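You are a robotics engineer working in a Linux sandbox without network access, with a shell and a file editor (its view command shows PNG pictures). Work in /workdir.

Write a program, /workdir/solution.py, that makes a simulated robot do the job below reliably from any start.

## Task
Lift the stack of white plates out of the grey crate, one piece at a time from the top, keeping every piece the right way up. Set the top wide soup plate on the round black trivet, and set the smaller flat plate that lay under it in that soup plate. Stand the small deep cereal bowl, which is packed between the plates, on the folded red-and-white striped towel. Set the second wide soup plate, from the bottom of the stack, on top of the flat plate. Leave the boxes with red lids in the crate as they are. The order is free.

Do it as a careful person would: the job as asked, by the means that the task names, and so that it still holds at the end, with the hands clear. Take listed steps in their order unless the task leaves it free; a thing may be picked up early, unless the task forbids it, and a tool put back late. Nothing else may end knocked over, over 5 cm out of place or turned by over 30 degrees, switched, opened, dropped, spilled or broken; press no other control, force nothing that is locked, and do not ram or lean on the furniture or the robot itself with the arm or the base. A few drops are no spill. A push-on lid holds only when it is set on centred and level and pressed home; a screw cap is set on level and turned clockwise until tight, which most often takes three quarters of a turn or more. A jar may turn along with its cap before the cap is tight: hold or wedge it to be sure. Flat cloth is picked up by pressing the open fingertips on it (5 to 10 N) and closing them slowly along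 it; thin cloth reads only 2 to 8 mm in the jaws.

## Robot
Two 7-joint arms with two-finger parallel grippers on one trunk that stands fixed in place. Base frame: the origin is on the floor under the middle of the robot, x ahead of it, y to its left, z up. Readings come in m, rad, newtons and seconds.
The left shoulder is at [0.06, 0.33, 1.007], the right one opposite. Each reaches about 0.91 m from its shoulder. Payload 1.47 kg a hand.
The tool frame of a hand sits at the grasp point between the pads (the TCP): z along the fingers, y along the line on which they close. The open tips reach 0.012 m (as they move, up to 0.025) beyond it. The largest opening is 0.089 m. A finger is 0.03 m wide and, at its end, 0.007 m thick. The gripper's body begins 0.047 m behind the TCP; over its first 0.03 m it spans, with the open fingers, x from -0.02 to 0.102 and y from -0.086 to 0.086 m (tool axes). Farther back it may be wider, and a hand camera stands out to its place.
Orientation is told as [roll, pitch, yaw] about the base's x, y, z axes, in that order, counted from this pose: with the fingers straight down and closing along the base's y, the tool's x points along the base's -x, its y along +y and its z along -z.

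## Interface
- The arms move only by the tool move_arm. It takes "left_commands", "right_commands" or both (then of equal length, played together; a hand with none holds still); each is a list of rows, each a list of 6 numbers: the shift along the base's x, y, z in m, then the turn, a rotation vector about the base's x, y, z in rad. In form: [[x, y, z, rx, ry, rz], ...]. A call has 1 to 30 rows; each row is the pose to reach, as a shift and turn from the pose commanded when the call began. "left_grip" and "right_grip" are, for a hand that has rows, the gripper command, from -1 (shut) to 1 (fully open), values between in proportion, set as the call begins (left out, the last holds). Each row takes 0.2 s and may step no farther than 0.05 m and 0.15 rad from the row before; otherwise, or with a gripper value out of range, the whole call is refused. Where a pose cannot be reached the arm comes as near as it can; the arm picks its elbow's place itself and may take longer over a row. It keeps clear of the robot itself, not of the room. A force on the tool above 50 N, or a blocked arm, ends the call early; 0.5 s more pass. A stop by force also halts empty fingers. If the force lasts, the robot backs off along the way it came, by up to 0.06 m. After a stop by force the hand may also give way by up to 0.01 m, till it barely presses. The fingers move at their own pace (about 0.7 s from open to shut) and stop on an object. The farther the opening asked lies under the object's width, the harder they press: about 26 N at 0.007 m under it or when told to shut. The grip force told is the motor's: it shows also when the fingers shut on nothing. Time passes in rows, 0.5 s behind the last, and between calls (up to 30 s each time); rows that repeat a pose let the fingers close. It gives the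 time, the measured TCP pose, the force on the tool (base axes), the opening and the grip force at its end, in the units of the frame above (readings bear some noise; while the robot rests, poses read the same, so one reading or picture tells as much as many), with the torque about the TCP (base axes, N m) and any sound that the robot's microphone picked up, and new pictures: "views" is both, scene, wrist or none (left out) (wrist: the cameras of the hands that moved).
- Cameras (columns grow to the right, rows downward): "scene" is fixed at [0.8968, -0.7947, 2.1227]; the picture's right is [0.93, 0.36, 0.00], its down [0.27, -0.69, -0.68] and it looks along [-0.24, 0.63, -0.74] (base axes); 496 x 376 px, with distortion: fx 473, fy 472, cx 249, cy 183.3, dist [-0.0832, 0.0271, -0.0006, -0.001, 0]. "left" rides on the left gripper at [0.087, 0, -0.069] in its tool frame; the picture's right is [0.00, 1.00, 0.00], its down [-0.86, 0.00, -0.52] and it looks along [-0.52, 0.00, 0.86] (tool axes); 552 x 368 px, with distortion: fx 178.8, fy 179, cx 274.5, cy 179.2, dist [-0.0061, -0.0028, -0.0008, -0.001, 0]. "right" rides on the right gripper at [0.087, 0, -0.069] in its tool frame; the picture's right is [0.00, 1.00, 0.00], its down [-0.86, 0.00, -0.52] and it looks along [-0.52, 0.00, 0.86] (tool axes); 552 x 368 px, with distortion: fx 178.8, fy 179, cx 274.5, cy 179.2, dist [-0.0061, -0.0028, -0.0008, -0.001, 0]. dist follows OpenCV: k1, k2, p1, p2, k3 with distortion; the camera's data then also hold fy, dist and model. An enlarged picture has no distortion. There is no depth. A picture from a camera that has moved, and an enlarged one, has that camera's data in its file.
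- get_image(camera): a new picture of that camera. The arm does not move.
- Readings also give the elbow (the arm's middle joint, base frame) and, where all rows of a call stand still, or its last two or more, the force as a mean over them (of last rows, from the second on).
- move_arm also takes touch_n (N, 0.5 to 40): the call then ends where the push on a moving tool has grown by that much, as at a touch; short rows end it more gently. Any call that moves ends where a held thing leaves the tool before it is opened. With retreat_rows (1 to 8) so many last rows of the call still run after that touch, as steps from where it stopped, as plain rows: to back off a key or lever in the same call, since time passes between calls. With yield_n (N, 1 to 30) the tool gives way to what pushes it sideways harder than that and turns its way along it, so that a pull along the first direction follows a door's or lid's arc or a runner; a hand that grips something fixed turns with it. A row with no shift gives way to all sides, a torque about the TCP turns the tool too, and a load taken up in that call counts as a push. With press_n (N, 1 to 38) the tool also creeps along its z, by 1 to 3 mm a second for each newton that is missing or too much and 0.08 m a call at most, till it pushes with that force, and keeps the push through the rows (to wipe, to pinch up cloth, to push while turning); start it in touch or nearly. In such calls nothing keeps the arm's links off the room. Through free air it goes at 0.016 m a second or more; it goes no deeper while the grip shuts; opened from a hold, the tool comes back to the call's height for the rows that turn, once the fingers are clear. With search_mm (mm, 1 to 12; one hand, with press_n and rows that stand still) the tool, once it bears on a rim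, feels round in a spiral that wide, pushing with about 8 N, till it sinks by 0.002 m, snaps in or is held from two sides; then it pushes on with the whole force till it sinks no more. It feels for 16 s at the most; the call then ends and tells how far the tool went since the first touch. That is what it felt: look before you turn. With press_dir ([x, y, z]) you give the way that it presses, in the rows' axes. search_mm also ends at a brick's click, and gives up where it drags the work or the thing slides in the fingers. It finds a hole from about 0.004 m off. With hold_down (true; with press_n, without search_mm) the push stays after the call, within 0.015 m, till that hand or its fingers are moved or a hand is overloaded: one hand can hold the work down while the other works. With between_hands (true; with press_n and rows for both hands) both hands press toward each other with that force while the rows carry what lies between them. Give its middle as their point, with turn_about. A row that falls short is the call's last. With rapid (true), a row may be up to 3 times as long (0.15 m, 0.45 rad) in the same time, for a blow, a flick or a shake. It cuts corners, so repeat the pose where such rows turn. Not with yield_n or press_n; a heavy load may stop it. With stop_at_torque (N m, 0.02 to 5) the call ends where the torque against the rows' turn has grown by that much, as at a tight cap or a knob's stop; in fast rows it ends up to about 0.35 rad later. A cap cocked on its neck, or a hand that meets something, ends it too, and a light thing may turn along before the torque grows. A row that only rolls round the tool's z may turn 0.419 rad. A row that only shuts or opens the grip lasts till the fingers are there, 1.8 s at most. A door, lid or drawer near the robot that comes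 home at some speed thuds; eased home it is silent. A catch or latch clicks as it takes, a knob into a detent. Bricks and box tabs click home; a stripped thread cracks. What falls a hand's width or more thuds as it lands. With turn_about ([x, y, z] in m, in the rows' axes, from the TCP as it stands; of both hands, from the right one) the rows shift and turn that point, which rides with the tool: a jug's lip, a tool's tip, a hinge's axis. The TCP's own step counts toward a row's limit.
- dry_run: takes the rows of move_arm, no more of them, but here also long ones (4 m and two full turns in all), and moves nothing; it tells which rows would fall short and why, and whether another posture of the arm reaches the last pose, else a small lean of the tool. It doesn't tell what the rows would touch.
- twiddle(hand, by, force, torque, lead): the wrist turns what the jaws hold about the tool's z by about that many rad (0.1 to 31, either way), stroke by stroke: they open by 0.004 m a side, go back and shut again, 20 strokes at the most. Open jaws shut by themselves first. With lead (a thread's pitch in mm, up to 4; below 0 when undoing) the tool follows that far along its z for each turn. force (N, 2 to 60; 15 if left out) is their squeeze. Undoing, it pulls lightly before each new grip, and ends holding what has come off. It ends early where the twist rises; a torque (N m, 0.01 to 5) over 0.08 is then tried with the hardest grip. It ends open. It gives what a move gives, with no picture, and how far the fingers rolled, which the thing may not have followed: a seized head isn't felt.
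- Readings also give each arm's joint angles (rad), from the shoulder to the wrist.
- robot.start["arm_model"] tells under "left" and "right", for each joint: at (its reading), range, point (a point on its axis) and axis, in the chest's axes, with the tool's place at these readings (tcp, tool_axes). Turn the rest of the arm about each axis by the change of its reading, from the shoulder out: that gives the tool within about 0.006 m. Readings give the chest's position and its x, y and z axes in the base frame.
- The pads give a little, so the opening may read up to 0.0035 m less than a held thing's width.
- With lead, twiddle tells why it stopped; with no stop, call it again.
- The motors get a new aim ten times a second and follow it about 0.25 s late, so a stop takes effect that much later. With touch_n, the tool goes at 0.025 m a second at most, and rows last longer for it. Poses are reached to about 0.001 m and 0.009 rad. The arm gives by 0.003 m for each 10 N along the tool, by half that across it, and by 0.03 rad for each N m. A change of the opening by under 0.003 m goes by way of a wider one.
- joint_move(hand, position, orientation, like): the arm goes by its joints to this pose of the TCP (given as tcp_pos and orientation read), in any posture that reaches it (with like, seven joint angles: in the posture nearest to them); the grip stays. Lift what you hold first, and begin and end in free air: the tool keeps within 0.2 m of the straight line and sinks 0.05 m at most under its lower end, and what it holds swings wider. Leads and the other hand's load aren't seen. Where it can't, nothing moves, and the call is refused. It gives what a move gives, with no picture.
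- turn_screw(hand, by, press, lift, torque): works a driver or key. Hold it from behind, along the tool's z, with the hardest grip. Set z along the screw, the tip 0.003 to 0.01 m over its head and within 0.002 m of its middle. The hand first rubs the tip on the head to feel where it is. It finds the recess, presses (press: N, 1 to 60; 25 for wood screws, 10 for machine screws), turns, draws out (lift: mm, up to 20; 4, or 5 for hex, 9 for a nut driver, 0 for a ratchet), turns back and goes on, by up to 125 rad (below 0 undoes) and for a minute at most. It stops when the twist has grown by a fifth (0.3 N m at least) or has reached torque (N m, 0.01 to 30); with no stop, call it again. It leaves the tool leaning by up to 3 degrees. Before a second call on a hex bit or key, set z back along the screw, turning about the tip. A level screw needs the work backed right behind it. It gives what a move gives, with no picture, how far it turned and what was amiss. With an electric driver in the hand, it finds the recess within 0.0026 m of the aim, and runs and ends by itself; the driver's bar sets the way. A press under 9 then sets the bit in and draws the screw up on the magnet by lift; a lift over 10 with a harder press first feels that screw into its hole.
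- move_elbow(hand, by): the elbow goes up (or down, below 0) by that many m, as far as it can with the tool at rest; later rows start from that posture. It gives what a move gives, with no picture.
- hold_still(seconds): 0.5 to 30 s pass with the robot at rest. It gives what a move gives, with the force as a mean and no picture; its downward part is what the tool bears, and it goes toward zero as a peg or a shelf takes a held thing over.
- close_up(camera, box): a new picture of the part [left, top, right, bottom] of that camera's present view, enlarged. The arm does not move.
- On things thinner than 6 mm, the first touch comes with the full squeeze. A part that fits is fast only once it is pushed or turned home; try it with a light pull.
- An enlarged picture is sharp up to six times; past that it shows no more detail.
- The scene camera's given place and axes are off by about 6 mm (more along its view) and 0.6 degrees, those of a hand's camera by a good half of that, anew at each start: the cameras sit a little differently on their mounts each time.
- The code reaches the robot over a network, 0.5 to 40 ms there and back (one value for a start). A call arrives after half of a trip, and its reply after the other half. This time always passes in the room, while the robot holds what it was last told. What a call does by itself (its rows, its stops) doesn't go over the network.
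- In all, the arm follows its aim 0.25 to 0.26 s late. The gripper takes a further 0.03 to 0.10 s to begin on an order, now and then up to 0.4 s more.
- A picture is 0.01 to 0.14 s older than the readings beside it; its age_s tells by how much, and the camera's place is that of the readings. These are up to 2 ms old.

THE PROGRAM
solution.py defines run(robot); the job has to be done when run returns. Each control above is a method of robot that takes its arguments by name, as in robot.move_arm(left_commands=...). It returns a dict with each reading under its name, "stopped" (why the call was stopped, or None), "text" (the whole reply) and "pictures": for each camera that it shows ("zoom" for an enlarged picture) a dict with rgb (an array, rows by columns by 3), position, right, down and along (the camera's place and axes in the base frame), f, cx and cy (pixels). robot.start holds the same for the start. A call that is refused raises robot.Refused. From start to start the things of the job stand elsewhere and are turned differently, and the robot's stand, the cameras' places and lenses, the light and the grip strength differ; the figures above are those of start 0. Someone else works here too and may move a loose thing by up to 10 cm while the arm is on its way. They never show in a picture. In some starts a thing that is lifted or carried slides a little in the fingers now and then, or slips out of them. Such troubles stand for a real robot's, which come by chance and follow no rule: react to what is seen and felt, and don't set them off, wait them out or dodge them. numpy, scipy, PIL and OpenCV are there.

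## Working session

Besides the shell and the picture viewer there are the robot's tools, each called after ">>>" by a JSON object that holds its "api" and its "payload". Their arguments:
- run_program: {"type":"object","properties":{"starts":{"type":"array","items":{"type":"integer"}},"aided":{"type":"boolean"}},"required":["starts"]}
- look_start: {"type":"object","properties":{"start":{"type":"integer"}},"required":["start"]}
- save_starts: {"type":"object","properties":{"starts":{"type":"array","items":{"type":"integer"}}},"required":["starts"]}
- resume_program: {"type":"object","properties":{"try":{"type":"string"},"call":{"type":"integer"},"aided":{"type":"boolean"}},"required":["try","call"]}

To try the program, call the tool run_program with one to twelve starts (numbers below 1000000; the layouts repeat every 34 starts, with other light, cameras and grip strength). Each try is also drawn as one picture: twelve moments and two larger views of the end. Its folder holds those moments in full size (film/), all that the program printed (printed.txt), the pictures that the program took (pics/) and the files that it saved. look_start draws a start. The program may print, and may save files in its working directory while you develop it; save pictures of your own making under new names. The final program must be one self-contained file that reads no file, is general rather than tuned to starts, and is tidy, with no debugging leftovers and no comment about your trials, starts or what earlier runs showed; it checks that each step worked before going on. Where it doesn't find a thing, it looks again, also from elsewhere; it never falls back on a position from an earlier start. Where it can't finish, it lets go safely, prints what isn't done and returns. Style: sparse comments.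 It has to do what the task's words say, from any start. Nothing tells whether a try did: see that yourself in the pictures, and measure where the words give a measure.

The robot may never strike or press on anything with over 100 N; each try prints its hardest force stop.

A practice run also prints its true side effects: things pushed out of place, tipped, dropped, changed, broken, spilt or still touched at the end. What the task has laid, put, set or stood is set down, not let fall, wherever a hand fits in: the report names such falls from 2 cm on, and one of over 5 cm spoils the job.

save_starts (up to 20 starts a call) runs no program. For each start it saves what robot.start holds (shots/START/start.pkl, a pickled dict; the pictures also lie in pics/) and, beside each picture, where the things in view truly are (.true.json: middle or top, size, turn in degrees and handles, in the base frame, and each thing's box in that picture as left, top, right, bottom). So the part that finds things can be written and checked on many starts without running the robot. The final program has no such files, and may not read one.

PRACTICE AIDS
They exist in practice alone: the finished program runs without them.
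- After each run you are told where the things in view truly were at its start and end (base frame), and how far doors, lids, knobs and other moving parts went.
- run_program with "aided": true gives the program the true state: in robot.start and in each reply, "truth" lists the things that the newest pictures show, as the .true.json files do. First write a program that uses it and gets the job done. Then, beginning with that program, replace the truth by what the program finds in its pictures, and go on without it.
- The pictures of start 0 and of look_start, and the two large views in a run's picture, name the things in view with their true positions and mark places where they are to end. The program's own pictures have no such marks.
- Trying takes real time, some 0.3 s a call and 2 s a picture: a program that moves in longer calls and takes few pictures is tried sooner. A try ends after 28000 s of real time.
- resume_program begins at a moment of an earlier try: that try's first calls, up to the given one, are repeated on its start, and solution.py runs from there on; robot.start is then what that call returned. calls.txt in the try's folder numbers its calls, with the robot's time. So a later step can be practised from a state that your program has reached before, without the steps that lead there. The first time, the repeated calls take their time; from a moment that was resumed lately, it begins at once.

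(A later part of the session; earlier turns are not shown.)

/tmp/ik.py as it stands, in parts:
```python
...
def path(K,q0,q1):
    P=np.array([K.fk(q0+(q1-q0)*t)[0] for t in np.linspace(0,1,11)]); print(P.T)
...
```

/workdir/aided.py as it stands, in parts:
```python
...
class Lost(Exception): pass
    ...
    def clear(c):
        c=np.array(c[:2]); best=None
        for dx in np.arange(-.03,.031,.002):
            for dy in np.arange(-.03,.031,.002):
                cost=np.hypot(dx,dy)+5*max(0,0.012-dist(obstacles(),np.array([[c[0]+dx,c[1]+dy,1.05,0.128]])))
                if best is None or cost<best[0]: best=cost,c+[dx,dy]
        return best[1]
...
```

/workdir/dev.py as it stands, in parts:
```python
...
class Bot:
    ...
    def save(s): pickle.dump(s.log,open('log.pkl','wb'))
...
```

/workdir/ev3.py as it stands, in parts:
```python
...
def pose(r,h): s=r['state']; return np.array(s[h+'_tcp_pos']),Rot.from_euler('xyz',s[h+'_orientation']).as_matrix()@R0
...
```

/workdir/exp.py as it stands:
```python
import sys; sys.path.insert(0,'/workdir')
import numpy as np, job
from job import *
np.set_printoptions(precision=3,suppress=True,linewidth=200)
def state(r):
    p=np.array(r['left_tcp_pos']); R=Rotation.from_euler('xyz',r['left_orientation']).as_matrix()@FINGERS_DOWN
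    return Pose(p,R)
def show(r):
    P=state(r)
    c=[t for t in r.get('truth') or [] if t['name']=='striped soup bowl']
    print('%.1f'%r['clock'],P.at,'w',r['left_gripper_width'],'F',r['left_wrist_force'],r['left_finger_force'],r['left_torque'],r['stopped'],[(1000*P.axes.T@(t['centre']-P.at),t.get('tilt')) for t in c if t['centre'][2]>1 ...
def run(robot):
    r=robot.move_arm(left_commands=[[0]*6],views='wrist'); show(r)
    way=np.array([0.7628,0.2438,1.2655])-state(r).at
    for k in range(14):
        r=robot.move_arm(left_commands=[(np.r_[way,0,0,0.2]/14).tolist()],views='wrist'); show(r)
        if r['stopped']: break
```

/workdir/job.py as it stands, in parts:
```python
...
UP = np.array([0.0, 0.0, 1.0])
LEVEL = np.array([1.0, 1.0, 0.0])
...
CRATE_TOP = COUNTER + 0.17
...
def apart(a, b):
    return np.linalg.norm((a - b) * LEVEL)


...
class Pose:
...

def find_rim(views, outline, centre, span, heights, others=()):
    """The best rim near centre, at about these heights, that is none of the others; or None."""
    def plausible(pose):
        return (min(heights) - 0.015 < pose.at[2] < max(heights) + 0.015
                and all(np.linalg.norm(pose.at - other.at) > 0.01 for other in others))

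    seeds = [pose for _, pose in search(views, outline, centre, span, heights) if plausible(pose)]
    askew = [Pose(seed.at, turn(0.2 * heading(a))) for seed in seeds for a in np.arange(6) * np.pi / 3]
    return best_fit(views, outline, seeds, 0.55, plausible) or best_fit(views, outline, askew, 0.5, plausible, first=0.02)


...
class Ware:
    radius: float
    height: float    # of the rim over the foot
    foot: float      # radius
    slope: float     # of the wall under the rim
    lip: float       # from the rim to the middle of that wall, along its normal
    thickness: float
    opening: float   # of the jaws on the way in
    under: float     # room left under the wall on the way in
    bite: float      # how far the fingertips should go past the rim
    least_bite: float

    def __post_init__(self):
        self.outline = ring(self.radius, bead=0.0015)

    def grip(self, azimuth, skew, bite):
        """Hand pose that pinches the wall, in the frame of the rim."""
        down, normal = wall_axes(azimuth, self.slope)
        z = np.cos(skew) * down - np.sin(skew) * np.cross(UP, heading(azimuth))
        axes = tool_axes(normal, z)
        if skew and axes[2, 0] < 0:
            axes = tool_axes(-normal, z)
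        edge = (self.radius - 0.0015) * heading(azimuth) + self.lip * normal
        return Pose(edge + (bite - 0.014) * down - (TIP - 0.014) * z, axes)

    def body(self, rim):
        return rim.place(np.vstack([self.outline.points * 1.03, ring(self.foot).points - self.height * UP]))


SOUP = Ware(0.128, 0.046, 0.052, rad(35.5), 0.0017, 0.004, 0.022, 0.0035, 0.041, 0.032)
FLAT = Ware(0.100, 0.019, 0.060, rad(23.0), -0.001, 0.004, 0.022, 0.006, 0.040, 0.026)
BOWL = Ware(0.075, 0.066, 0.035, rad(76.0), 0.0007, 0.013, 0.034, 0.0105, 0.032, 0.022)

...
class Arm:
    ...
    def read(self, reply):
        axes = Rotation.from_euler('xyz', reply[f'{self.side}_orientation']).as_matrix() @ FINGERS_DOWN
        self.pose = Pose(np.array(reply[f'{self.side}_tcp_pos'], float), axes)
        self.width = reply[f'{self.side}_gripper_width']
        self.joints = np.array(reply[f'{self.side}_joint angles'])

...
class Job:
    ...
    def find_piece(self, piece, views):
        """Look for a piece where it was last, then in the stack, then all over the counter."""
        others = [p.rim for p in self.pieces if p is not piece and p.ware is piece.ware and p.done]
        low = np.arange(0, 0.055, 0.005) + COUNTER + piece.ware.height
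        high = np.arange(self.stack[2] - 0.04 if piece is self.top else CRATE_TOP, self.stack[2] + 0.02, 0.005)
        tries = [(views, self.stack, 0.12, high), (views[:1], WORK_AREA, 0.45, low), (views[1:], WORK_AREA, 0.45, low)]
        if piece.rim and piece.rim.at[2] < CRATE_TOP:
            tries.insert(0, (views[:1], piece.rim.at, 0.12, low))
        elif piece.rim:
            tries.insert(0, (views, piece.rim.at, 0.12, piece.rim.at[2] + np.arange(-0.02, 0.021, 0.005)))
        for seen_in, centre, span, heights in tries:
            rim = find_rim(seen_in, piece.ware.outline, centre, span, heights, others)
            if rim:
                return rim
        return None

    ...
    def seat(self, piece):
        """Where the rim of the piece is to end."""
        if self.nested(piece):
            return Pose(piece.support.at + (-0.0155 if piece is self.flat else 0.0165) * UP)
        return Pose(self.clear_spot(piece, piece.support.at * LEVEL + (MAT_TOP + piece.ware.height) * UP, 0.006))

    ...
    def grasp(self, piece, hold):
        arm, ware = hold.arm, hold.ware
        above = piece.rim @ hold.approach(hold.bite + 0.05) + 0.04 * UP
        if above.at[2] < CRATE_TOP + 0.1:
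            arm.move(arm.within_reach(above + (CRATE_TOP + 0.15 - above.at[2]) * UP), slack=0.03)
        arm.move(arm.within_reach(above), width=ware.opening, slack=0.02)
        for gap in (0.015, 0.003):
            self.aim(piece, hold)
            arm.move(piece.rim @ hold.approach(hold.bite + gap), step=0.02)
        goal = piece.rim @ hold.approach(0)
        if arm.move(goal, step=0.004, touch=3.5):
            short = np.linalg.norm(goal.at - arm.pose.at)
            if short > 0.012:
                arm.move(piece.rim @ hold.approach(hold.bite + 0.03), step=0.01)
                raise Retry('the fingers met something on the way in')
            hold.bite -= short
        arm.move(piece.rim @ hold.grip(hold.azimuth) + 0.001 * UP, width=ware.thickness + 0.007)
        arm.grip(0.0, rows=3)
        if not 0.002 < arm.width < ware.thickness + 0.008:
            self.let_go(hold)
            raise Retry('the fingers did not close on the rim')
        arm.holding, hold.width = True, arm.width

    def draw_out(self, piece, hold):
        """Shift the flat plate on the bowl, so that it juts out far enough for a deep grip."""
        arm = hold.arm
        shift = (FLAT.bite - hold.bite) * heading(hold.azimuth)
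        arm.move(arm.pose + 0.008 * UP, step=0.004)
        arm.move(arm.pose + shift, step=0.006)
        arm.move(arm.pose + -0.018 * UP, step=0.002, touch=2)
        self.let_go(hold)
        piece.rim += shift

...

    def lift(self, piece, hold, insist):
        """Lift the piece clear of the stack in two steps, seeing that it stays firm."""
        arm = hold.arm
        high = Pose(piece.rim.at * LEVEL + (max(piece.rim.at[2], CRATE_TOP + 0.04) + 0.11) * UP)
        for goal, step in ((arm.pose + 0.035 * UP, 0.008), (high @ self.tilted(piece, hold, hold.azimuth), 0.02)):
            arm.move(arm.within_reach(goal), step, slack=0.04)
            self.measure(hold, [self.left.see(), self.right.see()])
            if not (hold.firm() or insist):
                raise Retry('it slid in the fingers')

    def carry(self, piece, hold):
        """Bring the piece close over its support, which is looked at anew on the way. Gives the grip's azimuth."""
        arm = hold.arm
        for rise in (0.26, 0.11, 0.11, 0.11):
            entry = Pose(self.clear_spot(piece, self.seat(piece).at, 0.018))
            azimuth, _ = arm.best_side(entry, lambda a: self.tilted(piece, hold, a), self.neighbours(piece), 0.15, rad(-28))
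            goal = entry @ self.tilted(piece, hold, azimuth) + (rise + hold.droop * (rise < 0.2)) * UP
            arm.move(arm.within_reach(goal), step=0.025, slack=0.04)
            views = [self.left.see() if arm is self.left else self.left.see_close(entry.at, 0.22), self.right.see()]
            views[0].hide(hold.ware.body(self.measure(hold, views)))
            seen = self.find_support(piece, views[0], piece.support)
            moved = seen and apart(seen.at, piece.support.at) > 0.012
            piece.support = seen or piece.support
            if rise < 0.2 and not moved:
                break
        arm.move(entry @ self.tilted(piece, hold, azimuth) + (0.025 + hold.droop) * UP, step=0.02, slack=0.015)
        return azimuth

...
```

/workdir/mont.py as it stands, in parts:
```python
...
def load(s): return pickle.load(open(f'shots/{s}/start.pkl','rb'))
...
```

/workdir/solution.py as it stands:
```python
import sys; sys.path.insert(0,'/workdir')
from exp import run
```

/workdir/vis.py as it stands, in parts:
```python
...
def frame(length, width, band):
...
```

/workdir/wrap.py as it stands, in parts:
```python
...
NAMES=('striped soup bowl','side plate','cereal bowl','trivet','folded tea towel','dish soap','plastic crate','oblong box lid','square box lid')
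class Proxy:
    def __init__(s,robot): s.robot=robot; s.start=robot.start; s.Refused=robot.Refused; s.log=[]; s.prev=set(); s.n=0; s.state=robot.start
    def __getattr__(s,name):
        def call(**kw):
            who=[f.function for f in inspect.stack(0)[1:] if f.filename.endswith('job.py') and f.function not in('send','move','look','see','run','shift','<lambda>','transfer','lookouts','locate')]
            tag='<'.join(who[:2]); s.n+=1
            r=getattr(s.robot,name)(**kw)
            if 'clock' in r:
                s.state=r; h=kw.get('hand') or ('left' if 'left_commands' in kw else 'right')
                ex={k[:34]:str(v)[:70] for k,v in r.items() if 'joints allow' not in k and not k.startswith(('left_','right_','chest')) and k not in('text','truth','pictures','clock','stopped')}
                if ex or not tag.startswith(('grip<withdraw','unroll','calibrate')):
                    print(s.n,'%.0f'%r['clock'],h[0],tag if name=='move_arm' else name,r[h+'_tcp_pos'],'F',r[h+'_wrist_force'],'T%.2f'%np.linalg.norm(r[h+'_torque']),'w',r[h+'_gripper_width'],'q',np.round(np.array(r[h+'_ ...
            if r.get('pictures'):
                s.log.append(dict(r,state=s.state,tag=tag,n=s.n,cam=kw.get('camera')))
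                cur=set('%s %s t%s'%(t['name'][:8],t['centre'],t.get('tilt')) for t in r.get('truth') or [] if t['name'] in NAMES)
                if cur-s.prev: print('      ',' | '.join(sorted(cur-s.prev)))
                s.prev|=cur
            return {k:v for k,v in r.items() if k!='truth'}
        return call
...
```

```bash
cd /workdir && python3 - <<'E'
s=open('job.py').read()
def rep(a,b,n=1):
    global s
    assert s.count(a)==n,(a,s.count(a))
    s=s.replace(a,b)
rep('''def find_rim(views, outline, centre, span, heights, others=()):
    """The best rim near centre, at about these heights, that is none of the others; or None."""
    def plausible(pose):
        return (min(heights) - 0.015 < pose.at[2] < max(heights) + 0.015
                and all(np.linalg.norm(pose.at - other.at) > 0.01 for other in others))
''','''def find_rim(views, outline, centre, span, heights, twin=None):
    """The best rim near centre, at about these heights, that is not that of its twin; or None."""
    def plausible(pose):
        if twin and apart(pose.at, twin.at) < 0.17 and pose.at[2] < twin.at[2] + 0.008:
            return False
        return min(heights) - 0.015 < pose.at[2] < max(heights) + 0.015
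''')
rep('''        others = [p.rim for p in self.pieces if p is not piece and p.ware is piece.ware and p.done]
''','''        twin = self.top.rim if piece is self.bottom else None
''')
rep("centre, span, heights, others)","centre, span, heights, twin)")
rep('''    least_bite: float
''','''    least_bite: float
    rise: float      # that takes it clear of the stack
''')
rep("0.0035, 0.041, 0.032)","0.0035, 0.041, 0.032, 0.050)")
rep("0.006, 0.040, 0.026)","0.006, 0.040, 0.026, 0.042)")
rep("0.0105, 0.032, 0.022)","0.0105, 0.032, 0.022, 0.078)")
rep('''        arm = hold.arm
        high = Pose(piece.rim.at * LEVEL + (max(piece.rim.at[2], CRATE_TOP + 0.04) + 0.11) * UP)
''','''        arm = hold.arm
        high = Pose(piece.rim.at * LEVEL + self.carry_height(piece) * UP)
''')
rep('''    def lift(self, piece, hold, insist):''','''    def carry_height(self, piece):
        return max(piece.rim.at[2] + piece.ware.rise, CRATE_TOP + piece.ware.height + 0.04)

    def lift(self, piece, hold, insist):''')
rep("for rise in (0.26, 0.11, 0.11, 0.11):","for rise in (self.carry_height(piece) - self.seat(piece).at[2], 0.11, 0.11, 0.11):")
rep("(rise + hold.droop * (rise < 0.2)) * UP","(rise + hold.droop) * UP")
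rep("if rise < 0.2 and not moved:","if rise == 0.11 and not moved:")
rep("arm.width < ware.thickness + 0.008:","arm.width < ware.thickness + 0.0035:")
open('job.py','w').write(s)

w=open('wrap.py').read()
w=w.replace("""            r=getattr(s.robot,name)(**kw)
""","""            r=s.fault(who,kw) if name=='move_arm' else None
            r=r or getattr(s.robot,name)(**kw)
""")
w=w.replace("    def __getattr__(s,name):","""    def fault(s,who,kw):
        # practice only: let the held piece fall after so much path, to exercise the recovery
        h='left' if 'left_commands' in kw else 'right'
        if not FAULT or who[0] not in('lift','carry'): return
        fr=[f for f in inspect.stack(0) if f.function=='transfer'][0].frame.f_locals
        if fr['self'].pieces.index(fr['piece'])!=FAULT[0]: return
        rows=np.array(kw[h+'_commands']); L=np.linalg.norm(rows[:,:3],axis=1)
        if L[-1]<FAULT[1]: FAULT[1]-=L[-1]; return
        k=int(np.argmax(L>=FAULT[1])); FAULT.clear(); print('FAULT')
        s.robot.move_arm(**{h+'_commands':rows[:k+1].tolist()})
        for wd in (0.02,0.03,0.042): s.robot.move_arm(**{h+'_commands':[[0]*6],h+'_grip':2*wd/0.0888-1})
        s.robot.move_arm(**{h+'_commands':[[0,0,.02,0,0,0],[0,0,.04,0,0,0]]})
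        return s.robot.move_arm(**{h+'_commands':[[0]*6]*4,h+'_grip':-1})
    def __getattr__(s,name):""")
w=w.replace("class Proxy:","""import json,os
FAULT=json.load(open('/workdir/fault.json')).get(os.getcwd().split('start')[-1]) if os.path.exists('/workdir/fault.json') else None
class Proxy:""")
open('wrap.py','w').write(w)
E
echo "import sys; sys.path.insert(0,'/workdir')
from wrap import run" > solution.py; rm -f fault.json; python3 -c "import job"
```

```text
(no output)
```

>>> {"api": "run_program", "payload": {"starts": [23,24,25,26,28,29,31,32,33,2,5,7], "aided": true}}

```text
start 23: the program ran to its end; ended at 240 s after 176 calls; force stops 0; side effects: none; picture: runs/021_start23/film.png
truly, at the start (base frame, m): striped soup bowl middle [0.709, -0.075, 1.188], turned 0.0 degrees; trivet middle [0.833, 0.227, 0.919], turned 87.0 degrees; side plate middle [0.7, -0.08, 1.168], turned 0.0 degrees; cereal bowl middle [0.7, -0.08, 1.129], turned 0.0 degrees; folded tea towel middle [0.608, 0.283, 0.918], turned -31.0 degrees; striped soup bowl middle [0.7, -0.08, 1.113], turned 0.0 degrees
truly, at the end (base frame, m): striped soup bowl middle [0.834, 0.226, 0.952], turned -23.0 degrees; trivet middle [0.833, 0.227, 0.919], turned 87.0 degrees; side plate middle [0.825, 0.234, 0.95], turned 15.0 degrees; cereal bowl middle [0.612, 0.289, 0.961], turned 7.0 degrees; folded tea towel middle [0.608, 0.283, 0.918], turned -31.0 degrees; striped soup bowl middle [0.835, 0.228, 0.969], turned 30.0 degrees
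truly, parts that move: top sink unit drawer slides from 0 (shut) to 475 (open) mm: 0 at the start, 0 to 0 on the way, 0 at the end; second sink unit drawer slides from 0 (shut) to 475 (open) mm: 0 at the start, 0 to 0 on the way, 0 at the end; tap spout turns from 0 (shut) to 60 (open) degrees: 0 at the start, 0 to 0 on the way, 0 at the end

start 24: the program ran to its end; ended at 256 s after 182 calls; force stops 0; side effects: none; picture: runs/021_start24/film.png
truly, at the start (base frame, m): striped soup bowl middle [0.759, -0.125, 1.188], turned 0.0 degrees; trivet middle [0.849, 0.216, 0.919], turned -127.0 degrees; side plate middle [0.75, -0.13, 1.168], turned 0.0 degrees; cereal bowl middle [0.75, -0.13, 1.129], turned 0.0 degrees; folded tea towel middle [0.615, 0.2, 0.918], turned 0.0 degrees; striped soup bowl middle [0.75, -0.13, 1.113], turned 0.0 degrees
truly, at the end (base frame, m): striped soup bowl middle [0.852, 0.214, 0.952], turned -24.0 degrees; trivet middle [0.849, 0.216, 0.919], turned -127.0 degrees; side plate middle [0.841, 0.224, 0.95], turned 14.0 degrees; cereal bowl middle [0.606, 0.207, 0.961], turned 27.0 degrees; folded tea towel middle [0.615, 0.2, 0.918], turned 0.0 degrees; striped soup bowl middle [0.85, 0.214, 0.97], turned 40.0 degrees
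truly, parts that move: top sink unit drawer slides from 0 (shut) to 475 (open) mm: 0 at the start, 0 to 0 on the way, 0 at the end; second sink unit drawer slides from 0 (shut) to 475 (open) mm: 0 at the start, 0 to 0 on the way, 0 at the end

start 25: the program ran to its end; ended at 285 s after 201 calls; force stops 0; side effects: none; picture: runs/021_start25/film.png
truly, at the start (base frame, m): striped soup bowl middle [0.759, -0.125, 1.188], turned 0.0 degrees; trivet middle [0.88, 0.182, 0.919], turned -81.0 degrees; side plate middle [0.75, -0.13, 1.168], turned 0.0 degrees; cereal bowl middle [0.75, -0.13, 1.129], turned 0.0 degrees; folded tea towel middle [0.62, 0.151, 0.918], turned 157.0 degrees; striped soup bowl middle [0.75, -0.13, 1.113], turned 0.0 degrees
truly, at the end (base frame, m): striped soup bowl middle [0.877, 0.181, 0.952], turned -26.0 degrees; trivet middle [0.88, 0.182, 0.919], turned -81.0 degrees; side plate middle [0.871, 0.189, 0.949], turned 12.0 degrees; cereal bowl middle [0.612, 0.166, 0.961], turned 31.0 degrees; folded tea towel middle [0.62, 0.151, 0.918], turned 157.0 degrees; striped soup bowl middle [0.877, 0.18, 0.969], turned 37.0 degrees
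truly, parts that move: top sink unit drawer slides from 0 (shut) to 475 (open) mm: 0 at the start, 0 to 0 on the way, 0 at the end; second sink unit drawer slides from 0 (shut) to 475 (open) mm: 0 at the start, 0 to 0 on the way, 0 at the end

start 26: the program ran to its end; ended at 255 s after 181 calls; force stops 0; side effects: none; picture: runs/021_start26/film.png
truly, at the start (base frame, m): striped soup bowl middle [0.709, -0.125, 1.188], turned 0.0 degrees; trivet middle [0.815, 0.246, 0.919], turned -175.0 degrees; side plate middle [0.7, -0.13, 1.168], turned 0.0 degrees; cereal bowl middle [0.7, -0.13, 1.129], turned 0.0 degrees; folded tea towel middle [0.553, 0.181, 0.918], turned 96.0 degrees; striped soup bowl middle [0.7, -0.13, 1.113], turned 0.0 degrees
truly, at the end (base frame, m): striped soup bowl middle [0.816, 0.244, 0.952], turned -20.0 degrees; trivet middle [0.815, 0.246, 0.919], turned -175.0 degrees; side plate middle [0.805, 0.246, 0.95], turned 21.0 degrees; cereal bowl middle [0.549, 0.189, 0.961], turned 31.0 degrees; folded tea towel middle [0.553, 0.181, 0.918], turned 96.0 degrees; striped soup bowl middle [0.817, 0.245, 0.969], turned 42.0 degrees; oblong box lid middle [0.7, -0.13, 1.081], turned 0.0 degrees
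truly, parts that move: top sink unit drawer slides from 0 (shut) to 475 (open) mm: 0 at the start, 0 to 0 on the way, 0 at the end; second sink unit drawer slides from 0 (shut) to 475 (open) mm: 0 at the start, 0 to 0 on the way, 0 at the end

start 28: the program ran to its end; ended at 317 s after 223 calls; force stops 0; side effects: none; picture: runs/021_start28/film.png
truly, at the start (base frame, m): striped soup bowl middle [0.759, -0.075, 1.188], turned 0.0 degrees; trivet middle [0.857, 0.246, 0.919], turned -52.0 degrees; side plate middle [0.75, -0.08, 1.168], turned 0.0 degrees; cereal bowl middle [0.75, -0.08, 1.129], turned 0.0 degrees; folded tea towel middle [0.61, 0.31, 0.918], turned 85.0 degrees; striped soup bowl middle [0.75, -0.08, 1.113], turned 0.0 degrees
truly, at the end (base frame, m): striped soup bowl middle [0.861, 0.246, 0.952], turned -23.0 degrees; trivet middle [0.857, 0.246, 0.919], turned -52.0 degrees; side plate middle [0.85, 0.253, 0.95], turned 16.0 degrees; cereal bowl middle [0.601, 0.311, 0.961], turned 9.0 degrees; folded tea towel middle [0.61, 0.31, 0.918], turned 85.0 degrees; striped soup bowl middle [0.861, 0.247, 0.969], turned 42.0 degrees
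truly, parts that move: top sink unit drawer slides from 0 (shut) to 475 (open) mm: 0 at the start, 0 to 0 on the way, 0 at the end; second sink unit drawer slides from 0 (shut) to 475 (open) mm: 0 at the start, 0 to 0 on the way, 0 at the end

start 29: the program ran to its end; ended at 343 s after 245 calls; force stops 0; side effects: none; picture: runs/021_start29/film.png
truly, at the start (base frame, m): striped soup bowl middle [0.709, -0.075, 1.188], turned 0.0 degrees; trivet middle [0.801, 0.221, 0.919], turned 62.0 degrees; side plate middle [0.7, -0.08, 1.168], turned 0.0 degrees; cereal bowl middle [0.7, -0.08, 1.129], turned 0.0 degrees; folded tea towel middle [0.554, 0.285, 0.918], turned -93.0 degrees; striped soup bowl middle [0.7, -0.08, 1.113], turned 0.0 degrees
truly, at the end (base frame, m): striped soup bowl middle [0.808, 0.219, 0.952], turned -24.0 degrees; trivet middle [0.801, 0.221, 0.919], turned 62.0 degrees; side plate middle [0.795, 0.23, 0.951], turned 14.0 degrees; cereal bowl middle [0.545, 0.293, 0.961], turned 39.0 degrees; folded tea towel middle [0.554, 0.285, 0.918], turned -93.0 degrees; striped soup bowl middle [0.808, 0.223, 0.97], turned 43.0 degrees
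truly, parts that move: top sink unit drawer slides from 0 (shut) to 475 (open) mm: 0 at the start, 0 to 0 on the way, 0 at the end; second sink unit drawer slides from 0 (shut) to 475 (open) mm: 0 at the start, 0 to 0 on the way, 0 at the end; tap spout turns from 0 (shut) to 60 (open) degrees: 0 at the start, 0 to 0 on the way, 0 at the end

start 31: the program ran to its end; ended at 241 s after 177 calls; force stops 0; side effects: none; picture: runs/021_start31/film.png
truly, at the start (base frame, m): striped soup bowl middle [0.709, -0.175, 1.188], turned 0.0 degrees; trivet middle [0.814, 0.188, 0.919], turned -75.0 degrees; side plate middle [0.7, -0.18, 1.168], turned 0.0 degrees; cereal bowl middle [0.7, -0.18, 1.129], turned 0.0 degrees; folded tea towel middle [0.563, 0.1, 0.918], turned -79.0 degrees; striped soup bowl middle [0.7, -0.18, 1.113], turned 0.0 degrees
truly, at the end (base frame, m): striped soup bowl middle [0.812, 0.185, 0.952], turned -23.0 degrees; trivet middle [0.814, 0.188, 0.919], turned -75.0 degrees; side plate middle [0.801, 0.195, 0.95], turned 18.0 degrees; cereal bowl middle [0.562, 0.1, 0.961], turned 21.0 degrees; folded tea towel middle [0.563, 0.1, 0.918], turned -79.0 degrees; striped soup bowl middle [0.812, 0.186, 0.97], turned 37.0 degrees; oblong box lid middle [0.7, -0.18, 1.081], turned 0.0 degrees; food box middle [0.7, -0.18, 1.052], turned 0.0 degrees
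truly, parts that move: second sink unit drawer slides from 0 (shut) to 475 (open) mm: 0 at the start, 0 to 0 on the way, 0 at the end; top sink unit drawer slides from 0 (shut) to 475 (open) mm: 0 at the start, 0 to 0 on the way, 0 at the end

start 32: the program ran to its end; ended at 238 s after 176 calls; force stops 0; side effects: none; picture: runs/021_start32/film.png
truly, at the start (base frame, m): striped soup bowl middle [0.809, -0.175, 1.188], turned 0.0 degrees; trivet middle [0.903, 0.153, 0.919], turned 66.0 degrees; side plate middle [0.8, -0.18, 1.168], turned 0.0 degrees; cereal bowl middle [0.8, -0.18, 1.129], turned 0.0 degrees; folded tea towel middle [0.665, 0.15, 0.918], turned 0.0 degrees; striped soup bowl middle [0.8, -0.18, 1.113], turned 0.0 degrees
truly, at the end (base frame, m): striped soup bowl middle [0.908, 0.151, 0.952], turned -6.0 degrees; trivet middle [0.903, 0.153, 0.919], turned 66.0 degrees; side plate middle [0.899, 0.158, 0.95], turned 10.0 degrees; cereal bowl middle [0.666, 0.161, 0.961], turned 37.0 degrees; folded tea towel middle [0.665, 0.15, 0.918], turned 0.0 degrees; striped soup bowl middle [0.909, 0.15, 0.969], turned 18.0 degrees
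truly, parts that move: top sink unit drawer slides from 0 (shut) to 475 (open) mm: 0 at the start, 0 to 0 on the way, 0 at the end; second sink unit drawer slides from 0 (shut) to 475 (open) mm: 0 at the start, 0 to 0 on the way, 0 at the end

start 33: the program ran to its end; ended at 248 s after 181 calls; force stops 0; side effects: none; picture: runs/021_start33/film.png
truly, at the start (base frame, m): striped soup bowl middle [0.759, -0.175, 1.188], turned 0.0 degrees; trivet middle [0.849, 0.203, 0.919], turned 178.0 degrees; side plate middle [0.75, -0.18, 1.168], turned 0.0 degrees; cereal bowl middle [0.75, -0.18, 1.129], turned 0.0 degrees; folded tea towel middle [0.614, 0.114, 0.918], turned -64.0 degrees; striped soup bowl middle [0.75, -0.18, 1.113], turned 0.0 degrees
truly, at the end (base frame, m): striped soup bowl middle [0.852, 0.198, 0.952], turned -23.0 degrees; trivet middle [0.849, 0.203, 0.919], turned 178.0 degrees; side plate middle [0.842, 0.206, 0.95], turned 17.0 degrees; cereal bowl middle [0.61, 0.121, 0.961], turned 31.0 degrees; folded tea towel middle [0.614, 0.114, 0.918], turned -64.0 degrees; striped soup bowl middle [0.853, 0.202, 0.969], turned 36.0 degrees
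truly, parts that move: top sink unit drawer slides from 0 (shut) to 475 (open) mm: 0 at the start, 0 to 0 on the way, 0 at the end; second sink unit drawer slides from 0 (shut) to 475 (open) mm: 0 at the start, 0 to 0 on the way, 0 at the end

start 2: the program ran to its end; ended at 244 s after 176 calls; force stops 0; side effects: none; picture: runs/021_start2/film.png
truly, at the start (base frame, m): striped soup bowl middle [0.809, -0.175, 1.188], turned 0.0 degrees; trivet middle [0.89, 0.152, 0.919], turned 40.0 degrees; side plate middle [0.8, -0.18, 1.168], turned 0.0 degrees; cereal bowl middle [0.8, -0.18, 1.129], turned 0.0 degrees; folded tea towel middle [0.665, 0.15, 0.918], turned 0.0 degrees; striped soup bowl middle [0.8, -0.18, 1.113], turned 0.0 degrees
truly, at the end (base frame, m): striped soup bowl middle [0.898, 0.144, 0.952], turned -7.0 degrees; trivet middle [0.89, 0.152, 0.919], turned 40.0 degrees; side plate middle [0.889, 0.152, 0.95], turned 10.0 degrees; cereal bowl middle [0.668, 0.158, 0.961], turned 38.0 degrees; folded tea towel middle [0.665, 0.15, 0.918], turned 0.0 degrees; striped soup bowl middle [0.897, 0.143, 0.969], turned 17.0 degrees
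truly, parts that move: top sink unit drawer slides from 0 (shut) to 475 (open) mm: 0 at the start, 0 to 0 on the way, 0 at the end; second sink unit drawer slides from 0 (shut) to 475 (open) mm: 0 at the start, 0 to 0 on the way, 0 at the end

start 5: the program ran to its end; ended at 251 s after 181 calls; force stops 0; side effects: none; picture: runs/021_start5/film.png
truly, at the start (base frame, m): striped soup bowl middle [0.759, -0.125, 1.188], turned 0.0 degrees; trivet middle [0.838, 0.225, 0.919], turned 5.0 degrees; side plate middle [0.75, -0.13, 1.168], turned 0.0 degrees; cereal bowl middle [0.75, -0.13, 1.129], turned 0.0 degrees; folded tea towel middle [0.597, 0.236, 0.918], turned -66.0 degrees; striped soup bowl middle [0.75, -0.13, 1.113], turned 0.0 degrees
truly, at the end (base frame, m): striped soup bowl middle [0.839, 0.221, 0.952], turned -23.0 degrees; trivet middle [0.838, 0.225, 0.919], turned 5.0 degrees; side plate middle [0.83, 0.229, 0.95], turned 16.0 degrees; cereal bowl middle [0.593, 0.237, 0.961], turned 31.0 degrees; folded tea towel middle [0.597, 0.236, 0.918], turned -66.0 degrees; striped soup bowl middle [0.839, 0.225, 0.969], turned 39.0 degrees
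truly, parts that move: top sink unit drawer slides from 0 (shut) to 475 (open) mm: 0 at the start, 0 to 0 on the way, 0 at the end; second sink unit drawer slides from 0 (shut) to 475 (open) mm: 0 at the start, 0 to 0 on the way, 0 at the end

start 7: the program ran to its end; ended at 245 s after 176 calls; force stops 0; side effects: none; picture: runs/021_start7/film.png
truly, at the start (base frame, m): striped soup bowl middle [0.809, -0.125, 1.188], turned 0.0 degrees; trivet middle [0.893, 0.206, 0.919], turned -156.0 degrees; side plate middle [0.8, -0.13, 1.168], turned 0.0 degrees; cereal bowl middle [0.8, -0.13, 1.129], turned 0.0 degrees; folded tea towel middle [0.646, 0.146, 0.918], turned 115.0 degrees; striped soup bowl middle [0.8, -0.13, 1.113], turned 0.0 degrees
truly, at the end (base frame, m): striped soup bowl middle [0.893, 0.204, 0.952], turned -24.0 degrees; trivet middle [0.893, 0.206, 0.919], turned -156.0 degrees; side plate middle [0.884, 0.213, 0.95], turned 14.0 degrees; cereal bowl middle [0.641, 0.148, 0.961], turned 12.0 degrees; folded tea towel middle [0.646, 0.146, 0.918], turned 115.0 degrees; striped soup bowl middle [0.891, 0.203, 0.969], turned 26.0 degrees
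truly, parts that move: top sink unit drawer slides from 0 (shut) to 475 (open) mm: 0 at the start, 0 to 0 on the way, 0 at the end; second sink unit drawer slides from 0 (shut) to 475 (open) mm: 0 at the start, 0 to 0 on the way, 0 at the end
```

```bash
cd /workdir && python3 summ.py 021; cp job.py /tmp/job_v4.py; cp job.py solution.py
```

```text
021_start2 top 11/t0 flat 12/t5 last  1/t5 bowl  9/t0 | 41-41-45-45 40-40-44-44 37-37-37-37 41-41-41-41 | 
021_start5 top  4/t0 flat 12/t5 last  4/t5 bowl  4/t0 | 41-41-41-41 37-37-42-42 32-32-32-32 41-41-41-41 | 
021_start7 top  2/t0 flat 13/t5 last  2/t5 bowl  5/t0 | 41-41-41-32 38-38-44-40 32-32-32-36 41-41-41-41 | pop snap 
021_start23 top  1/t0 flat 12/t5 last  2/t5 bowl  7/t0 | 41-41-35-35 38-38-38-38 32-32-26-35 41-41-41-34 | pop, pop snap, snap pop snap 
021_start24 top  4/t0 flat 15/t6 last  2/t5 bowl 11/t0 | 41-41-36-36 39-39-39-39 32v9-32v10-32v10-32v10 41-41-41-41 | 
021_start25 top  3/t0 flat 10/t4 last  1/t4 bowl 17/t0 | 41-41-41-32 38-38-28-42 20 24v9-24v9-24v9-24 41-41-41-41 | Trying the cereal bowl again: it slid in the fingers. 
021_start26 top  2/t0 flat 11/t4 last  1/t4 bowl  9/t0 | 41-41-41-41 38-38-38-38 32-32-32-32 41-41-41-41 | pop snap 
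021_start28 top  4/t0 flat 13/t5 last  1/t5 bowl  9/t0 | 41-25v52 41-41-34-34 37-37-44-44 32-32-32-36 34v42 41-41-36-36 | Trying the top soup plate again: it slid in the fingers. Trying the second soup plate again: it slid in the fingers. pop, pop snap, snap 
021_start29 top  7/t0 flat 17/t6 last  4/t6 bowl 12/t0 | 41-41-41-31 38-38-38-38 21 32-32-32-32 27v20 16v27 41-41-41-36 | Trying the cereal bowl again: it slid in the fingers. Trying the second soup plate again: it slid in the fingers. Trying the second soup plate again: it slid in the fingers. 
021_start31 top  4/t0 flat 15/t6 last  1/t5 bowl  1/t0 | 41-37-41-41 37-37-37-37 37-43v9-32-38 41-41-45-45 | 
021_start32 top  5/t0 flat 11/t5 last  1/t5 bowl 11/t0 | 46-46-46-46 38-42-42-42 32-32-28-37 41-41-34-34 | pop, pop snap, snap 
021_start33 top  6/t0 flat 13/t5 last  4/t5 bowl  8/t0 | 41-41-41-41 37-37-43-43 32-43v10-30-30 41-41-41-41 | 
```

>>> {"api": "run_program", "payload": {"starts": [44,47]}}

```text
start 44: the program ran to its end; ended at 235 s after 176 calls; force stops 0; side effects: none; picture: runs/022_start44/film.png
truly, at the start (base frame, m): striped soup bowl middle [0.709, -0.175, 1.188], turned 0.0 degrees; trivet middle [0.825, 0.174, 0.919], turned -5.0 degrees; side plate middle [0.7, -0.18, 1.168], turned 0.0 degrees; cereal bowl middle [0.7, -0.18, 1.129], turned 0.0 degrees; folded tea towel middle [0.55, 0.12, 0.918], turned -49.0 degrees; striped soup bowl middle [0.7, -0.18, 1.113], turned 0.0 degrees
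truly, at the end (base frame, m): striped soup bowl middle [0.825, 0.171, 0.952], turned -22.0 degrees; trivet middle [0.825, 0.174, 0.919], turned -5.0 degrees; side plate middle [0.818, 0.177, 0.949], turned 16.0 degrees; cereal bowl middle [0.548, 0.131, 0.961], turned 36.0 degrees; folded tea towel middle [0.55, 0.12, 0.918], turned -49.0 degrees; striped soup bowl middle [0.825, 0.173, 0.969], turned 36.0 degrees; oblong box lid middle [0.7, -0.18, 1.081], turned 0.0 degrees; food box middle [0.7, -0.18, 1.052], turned 0.0 degrees
truly, parts that move: top sink unit drawer slides from 0 (shut) to 475 (open) mm: 0 at the start, 0 to 0 on the way, 0 at the end; second sink unit drawer slides from 0 (shut) to 475 (open) mm: 0 at the start, 0 to 0 on the way, 0 at the end

start 47: the program ran to its end; ended at 261 s after 191 calls; force stops 0; side effects: none; picture: runs/022_start47/film.png
truly, at the start (base frame, m): striped soup bowl middle [0.709, -0.075, 1.188], turned 0.0 degrees; trivet middle [0.823, 0.282, 0.919], turned -88.0 degrees; side plate middle [0.7, -0.08, 1.168], turned 0.0 degrees; cereal bowl middle [0.7, -0.08, 1.129], turned 0.0 degrees; folded tea towel middle [0.582, 0.299, 0.918], turned -176.0 degrees; striped soup bowl middle [0.7, -0.08, 1.113], turned 0.0 degrees
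truly, at the end (base frame, m): striped soup bowl middle [0.827, 0.282, 0.952], turned -20.0 degrees; trivet middle [0.823, 0.282, 0.919], turned -88.0 degrees; side plate middle [0.815, 0.29, 0.95], turned 19.0 degrees; cereal bowl middle [0.577, 0.305, 0.961], turned 11.0 degrees; folded tea towel middle [0.582, 0.299, 0.918], turned -176.0 degrees; striped soup bowl middle [0.825, 0.282, 0.97], turned 44.0 degrees
truly, parts that move: top sink unit drawer slides from 0 (shut) to 475 (open) mm: 0 at the start, 0 to 0 on the way, 0 at the end; second sink unit drawer slides from 0 (shut) to 475 (open) mm: 0 at the start, 0 to 0 on the way, 0 at the end; tap spout turns from 0 (shut) to 60 (open) degrees: 0 at the start, 0 to 0 on the way, 0 at the end
Trying the second soup plate again: it is not where it was.
```

```bash
cd /workdir && ls runs/022_start47/pics | tail -5; python3 - <<'E'
from PIL import Image
import glob
f=sorted(glob.glob('runs/022_start47/pics/*left*.png'))
a=Image.open(f[-1]); 
b=Image.open(sorted(glob.glob('runs/022_start47/film/*.png'))[-1])
print(a.size,b.size)
W=Image.new('RGB',(1500,736)); W.paste(a.resize((1104,736),Image.LANCZOS).crop((200,100,900,736)),(0,0)); W.paste(b.resize((800,int(800*b.size[1]/b.size[0])),Image.LANCZOS),(700,0)); W.save('/tmp/v.png')
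E
grep -B14 -A3 "again" runs/021_start28/trace.txt | cut -c1-200 | head -70
```

```text
221_right.png
222_left.json
222_left.png
223_right.json
223_right.png
(552, 368) (640, 400)
   ~ grasp bite 0.0410
24 50 l lift [0.6481, -0.0531, 1.2414] F [-0.3, -0.6, -5.7] T0.57 w 0.004 q [ 0.6  0.3 -0.6  0.7] 
       striped  [0.762, -0.075, 1.226] t1
   ~ best_fit [0.7569, -0.0743, 1.2503] t0 [0.656 0.529] r0.127
   ~ measure bite 0.0410 droop 0.000
27 51 l lift [0.6482, -0.0513, 1.2558] F [-1.0, 1.9, -3.1] T0.39 w 0.0146 q [ 0.6  0.3 -0.6  0.8] {'heard': 'pop, pop'}
       cereal b [0.753, -0.08, 1.131] t5 | oblong b [0.75, -0.08, 1.08] t0 | side pla [0.753, -0.08, 1.17] t6 | striped  [0.75, -0.08, 1.112] t0 | striped  [0.756, -0.073, 1.201] t18
       cereal b [0.751, -0.08, 1.129] t2 | side pla [0.75, -0.08, 1.168] t2 | striped  [0.758, -0.074, 1.203] t16
   ~ best_fit [0.7681, -0.0713, 1.2176] t20 [0.742 0.418] r0.127
   ~ measure bite 0.0254 droop 0.052
30 56 l set_down<put_back [0.6394, -0.0508, 1.2057] F [1.2, 0.0, -3.0] T0.43 w 0.004 q [ 0.6  0.2 -0.7  0.7] {'heard': 'snap, snap', 'stopped in row 19 (left hand)': 'the force on the tool changed by 
31 59 l grip<let_go [0.6405, -0.0508, 1.2044] F [-0.4, -0.9, -0.3] T0.04 w 0.012 q [ 0.6  0.2 -0.7  0.7] 
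32 60 l let_go<put_back [0.6418, -0.051, 1.2069] F [0.5, 0.0, -0.3] T0.04 w 0.02 q [ 0.6  0.2 -0.7  0.7] 
33 61 l let_go<put_back [0.6044, -0.0452, 1.2329] F [-0.5, -0.1, 0.1] T0.05 w 0.02 q [ 0.6  0.1 -0.7  0.7] 
Trying the top soup plate again: it slid in the fingers.
34 62 l rise<withdraw [0.6043, -0.0452, 1.2601] F [0.1, -0.2, -0.4] T0.05 w 0.02 q [ 0.6  0.1 -0.7  0.8] 
35 65 l withdraw [0.7401, 0.1999, 1.301] F [0.7, 0.2, 0.0] T0.04 w 0.02 q [0.1 0.2 0.3 0.6] 
36 67 l joint_move [0.4534, 0.2367, 1.3155] F [0.7, -1.2, 0.9] T0.04 w 0.02 q [ 0.4 -0.9 -0.   0.4] 
--
171 247 l grasp<pick [0.7224, 0.0639, 1.1587] F [-0.4, -0.1, 0.6] T0.05 w 0.0215 q [-0.   0.6  0.8  1.2] 
172 250 l grasp<pick [0.7288, 0.0284, 1.1309] F [0.5, 0.0, -0.1] T0.03 w 0.0215 q [0.  0.7 0.7 1.1] 
173 251 l grasp<pick [0.7291, 0.0316, 1.1291] F [-0.1, 0.4, 0.1] T0.03 w 0.0109 q [0.  0.7 0.7 1.1] 
174 253 l grip<grasp [0.7286, 0.0315, 1.1287] F [-0.2, -0.5, -1.2] T0.45 w 0.004 q [0.  0.7 0.7 1.1] 
   ~ grasp bite 0.0410
175 255 l lift [0.7194, 0.0362, 1.1665] F [0.5, -1.9, -2.7] T1.23 w 0.0113 q [0.  0.6 0.7 1.2] 
       oblong b [0.75, -0.089, 1.083] t8 | striped  [0.739, -0.076, 1.12] t14
       striped  [0.739, -0.077, 1.12] t13
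   ~ best_fit [0.7375, -0.0787, 1.14] t16 [0.693 0.668] r0.127
   ~ measure bite 0.0335 droop 0.042
178 259 l set_down<put_back [0.725, 0.0369, 1.1307] F [0.5, 0.5, -2.8] T0.45 w 0.0039 q [0.  0.6 0.8 1.1] {'stopped in row 14 (left hand)': 'the force on the tool changed by as much as was asked; the 
179 261 l grip<let_go [0.7241, 0.0364, 1.1294] F [0.9, -0.4, 0.1] T0.02 w 0.0122 q [0.  0.6 0.8 1.1] 
180 262 l let_go<put_back [0.7244, 0.0348, 1.1321] F [0.9, 0.7, -0.3] T0.03 w 0.0201 q [0.  0.6 0.8 1.1] 
181 263 l let_go<put_back [0.7157, 0.0772, 1.1627] F [0.1, 0.3, 1.0] T0.05 w 0.0201 q [-0.1  0.6  0.8  1.2] 
Trying the second soup plate again: it slid in the fingers.
182 265 l rise<withdraw [0.6733, 0.0941, 1.2606] F [-0.8, -0.2, -0.2] T0.05 w 0.0201 q [-0.1  0.5  0.8  1.4] 
183 267 l withdraw [0.7405, 0.1987, 1.3] F [0.5, 0.3, 0.4] T0.01 w 0.0201 q [0.1 0.2 0.3 0.6] 
184 269 l joint_move [0.4548, 0.238, 1.3152] F [-0.2, 0.1, -0.5] T0.05 w 0.0201 q [ 0.4 -0.9  0.   0.4] 
```

View /tmp/v.png

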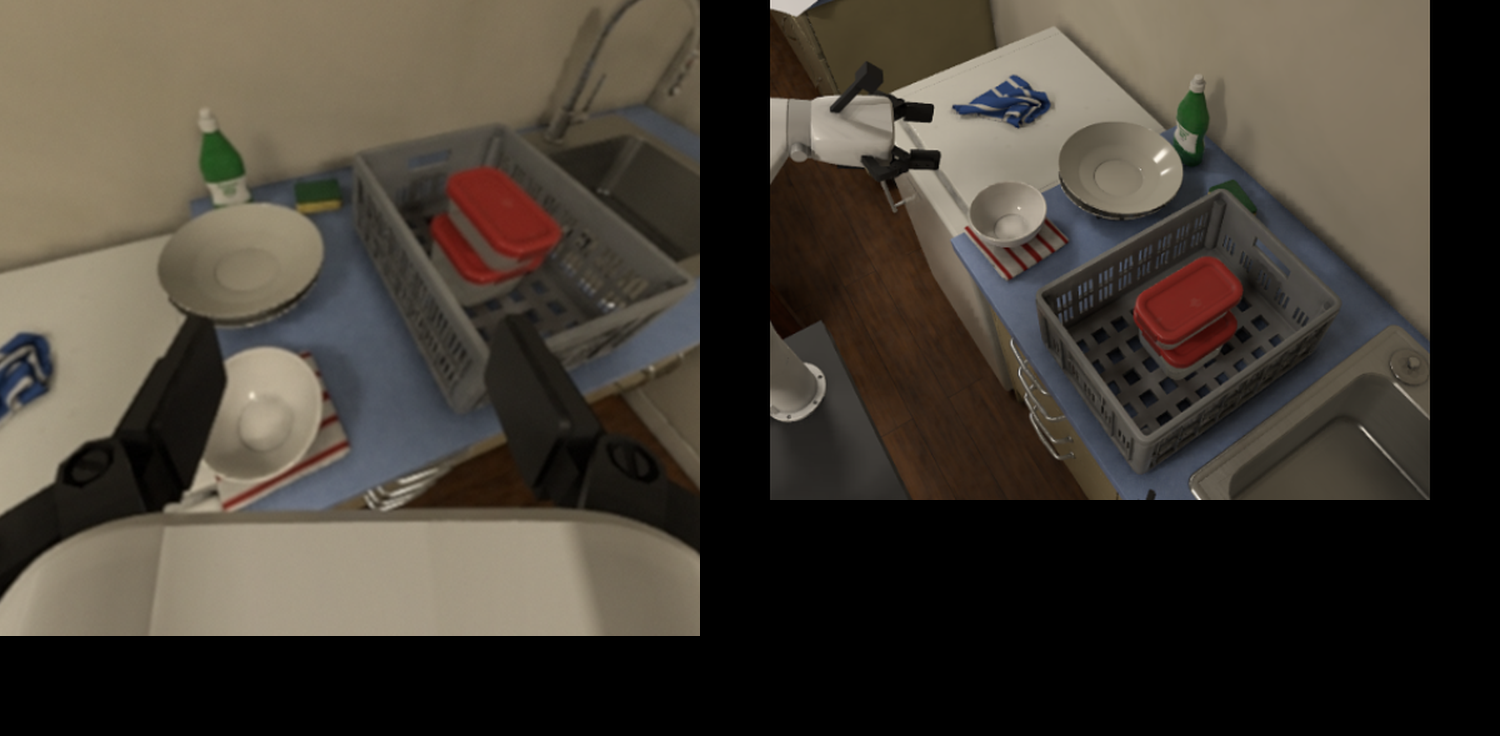

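```bash
cd /workdir && echo "import sys; sys.path.insert(0,'/workdir')
from wrap import run" > solution.py; echo '{"1":[0,0.11],"2":[0,0.17],"5":[0,0.23],"7":[0,0.30],"10":[0,0.47],"12":[3,0.11],"13":[3,0.17],"14":[3,0.24],"23":[3,0.32],"24":[1,0.15],"26":[1,0.27],"31":[2,0.28]}' > fault.json
```

```text
(no output)
```

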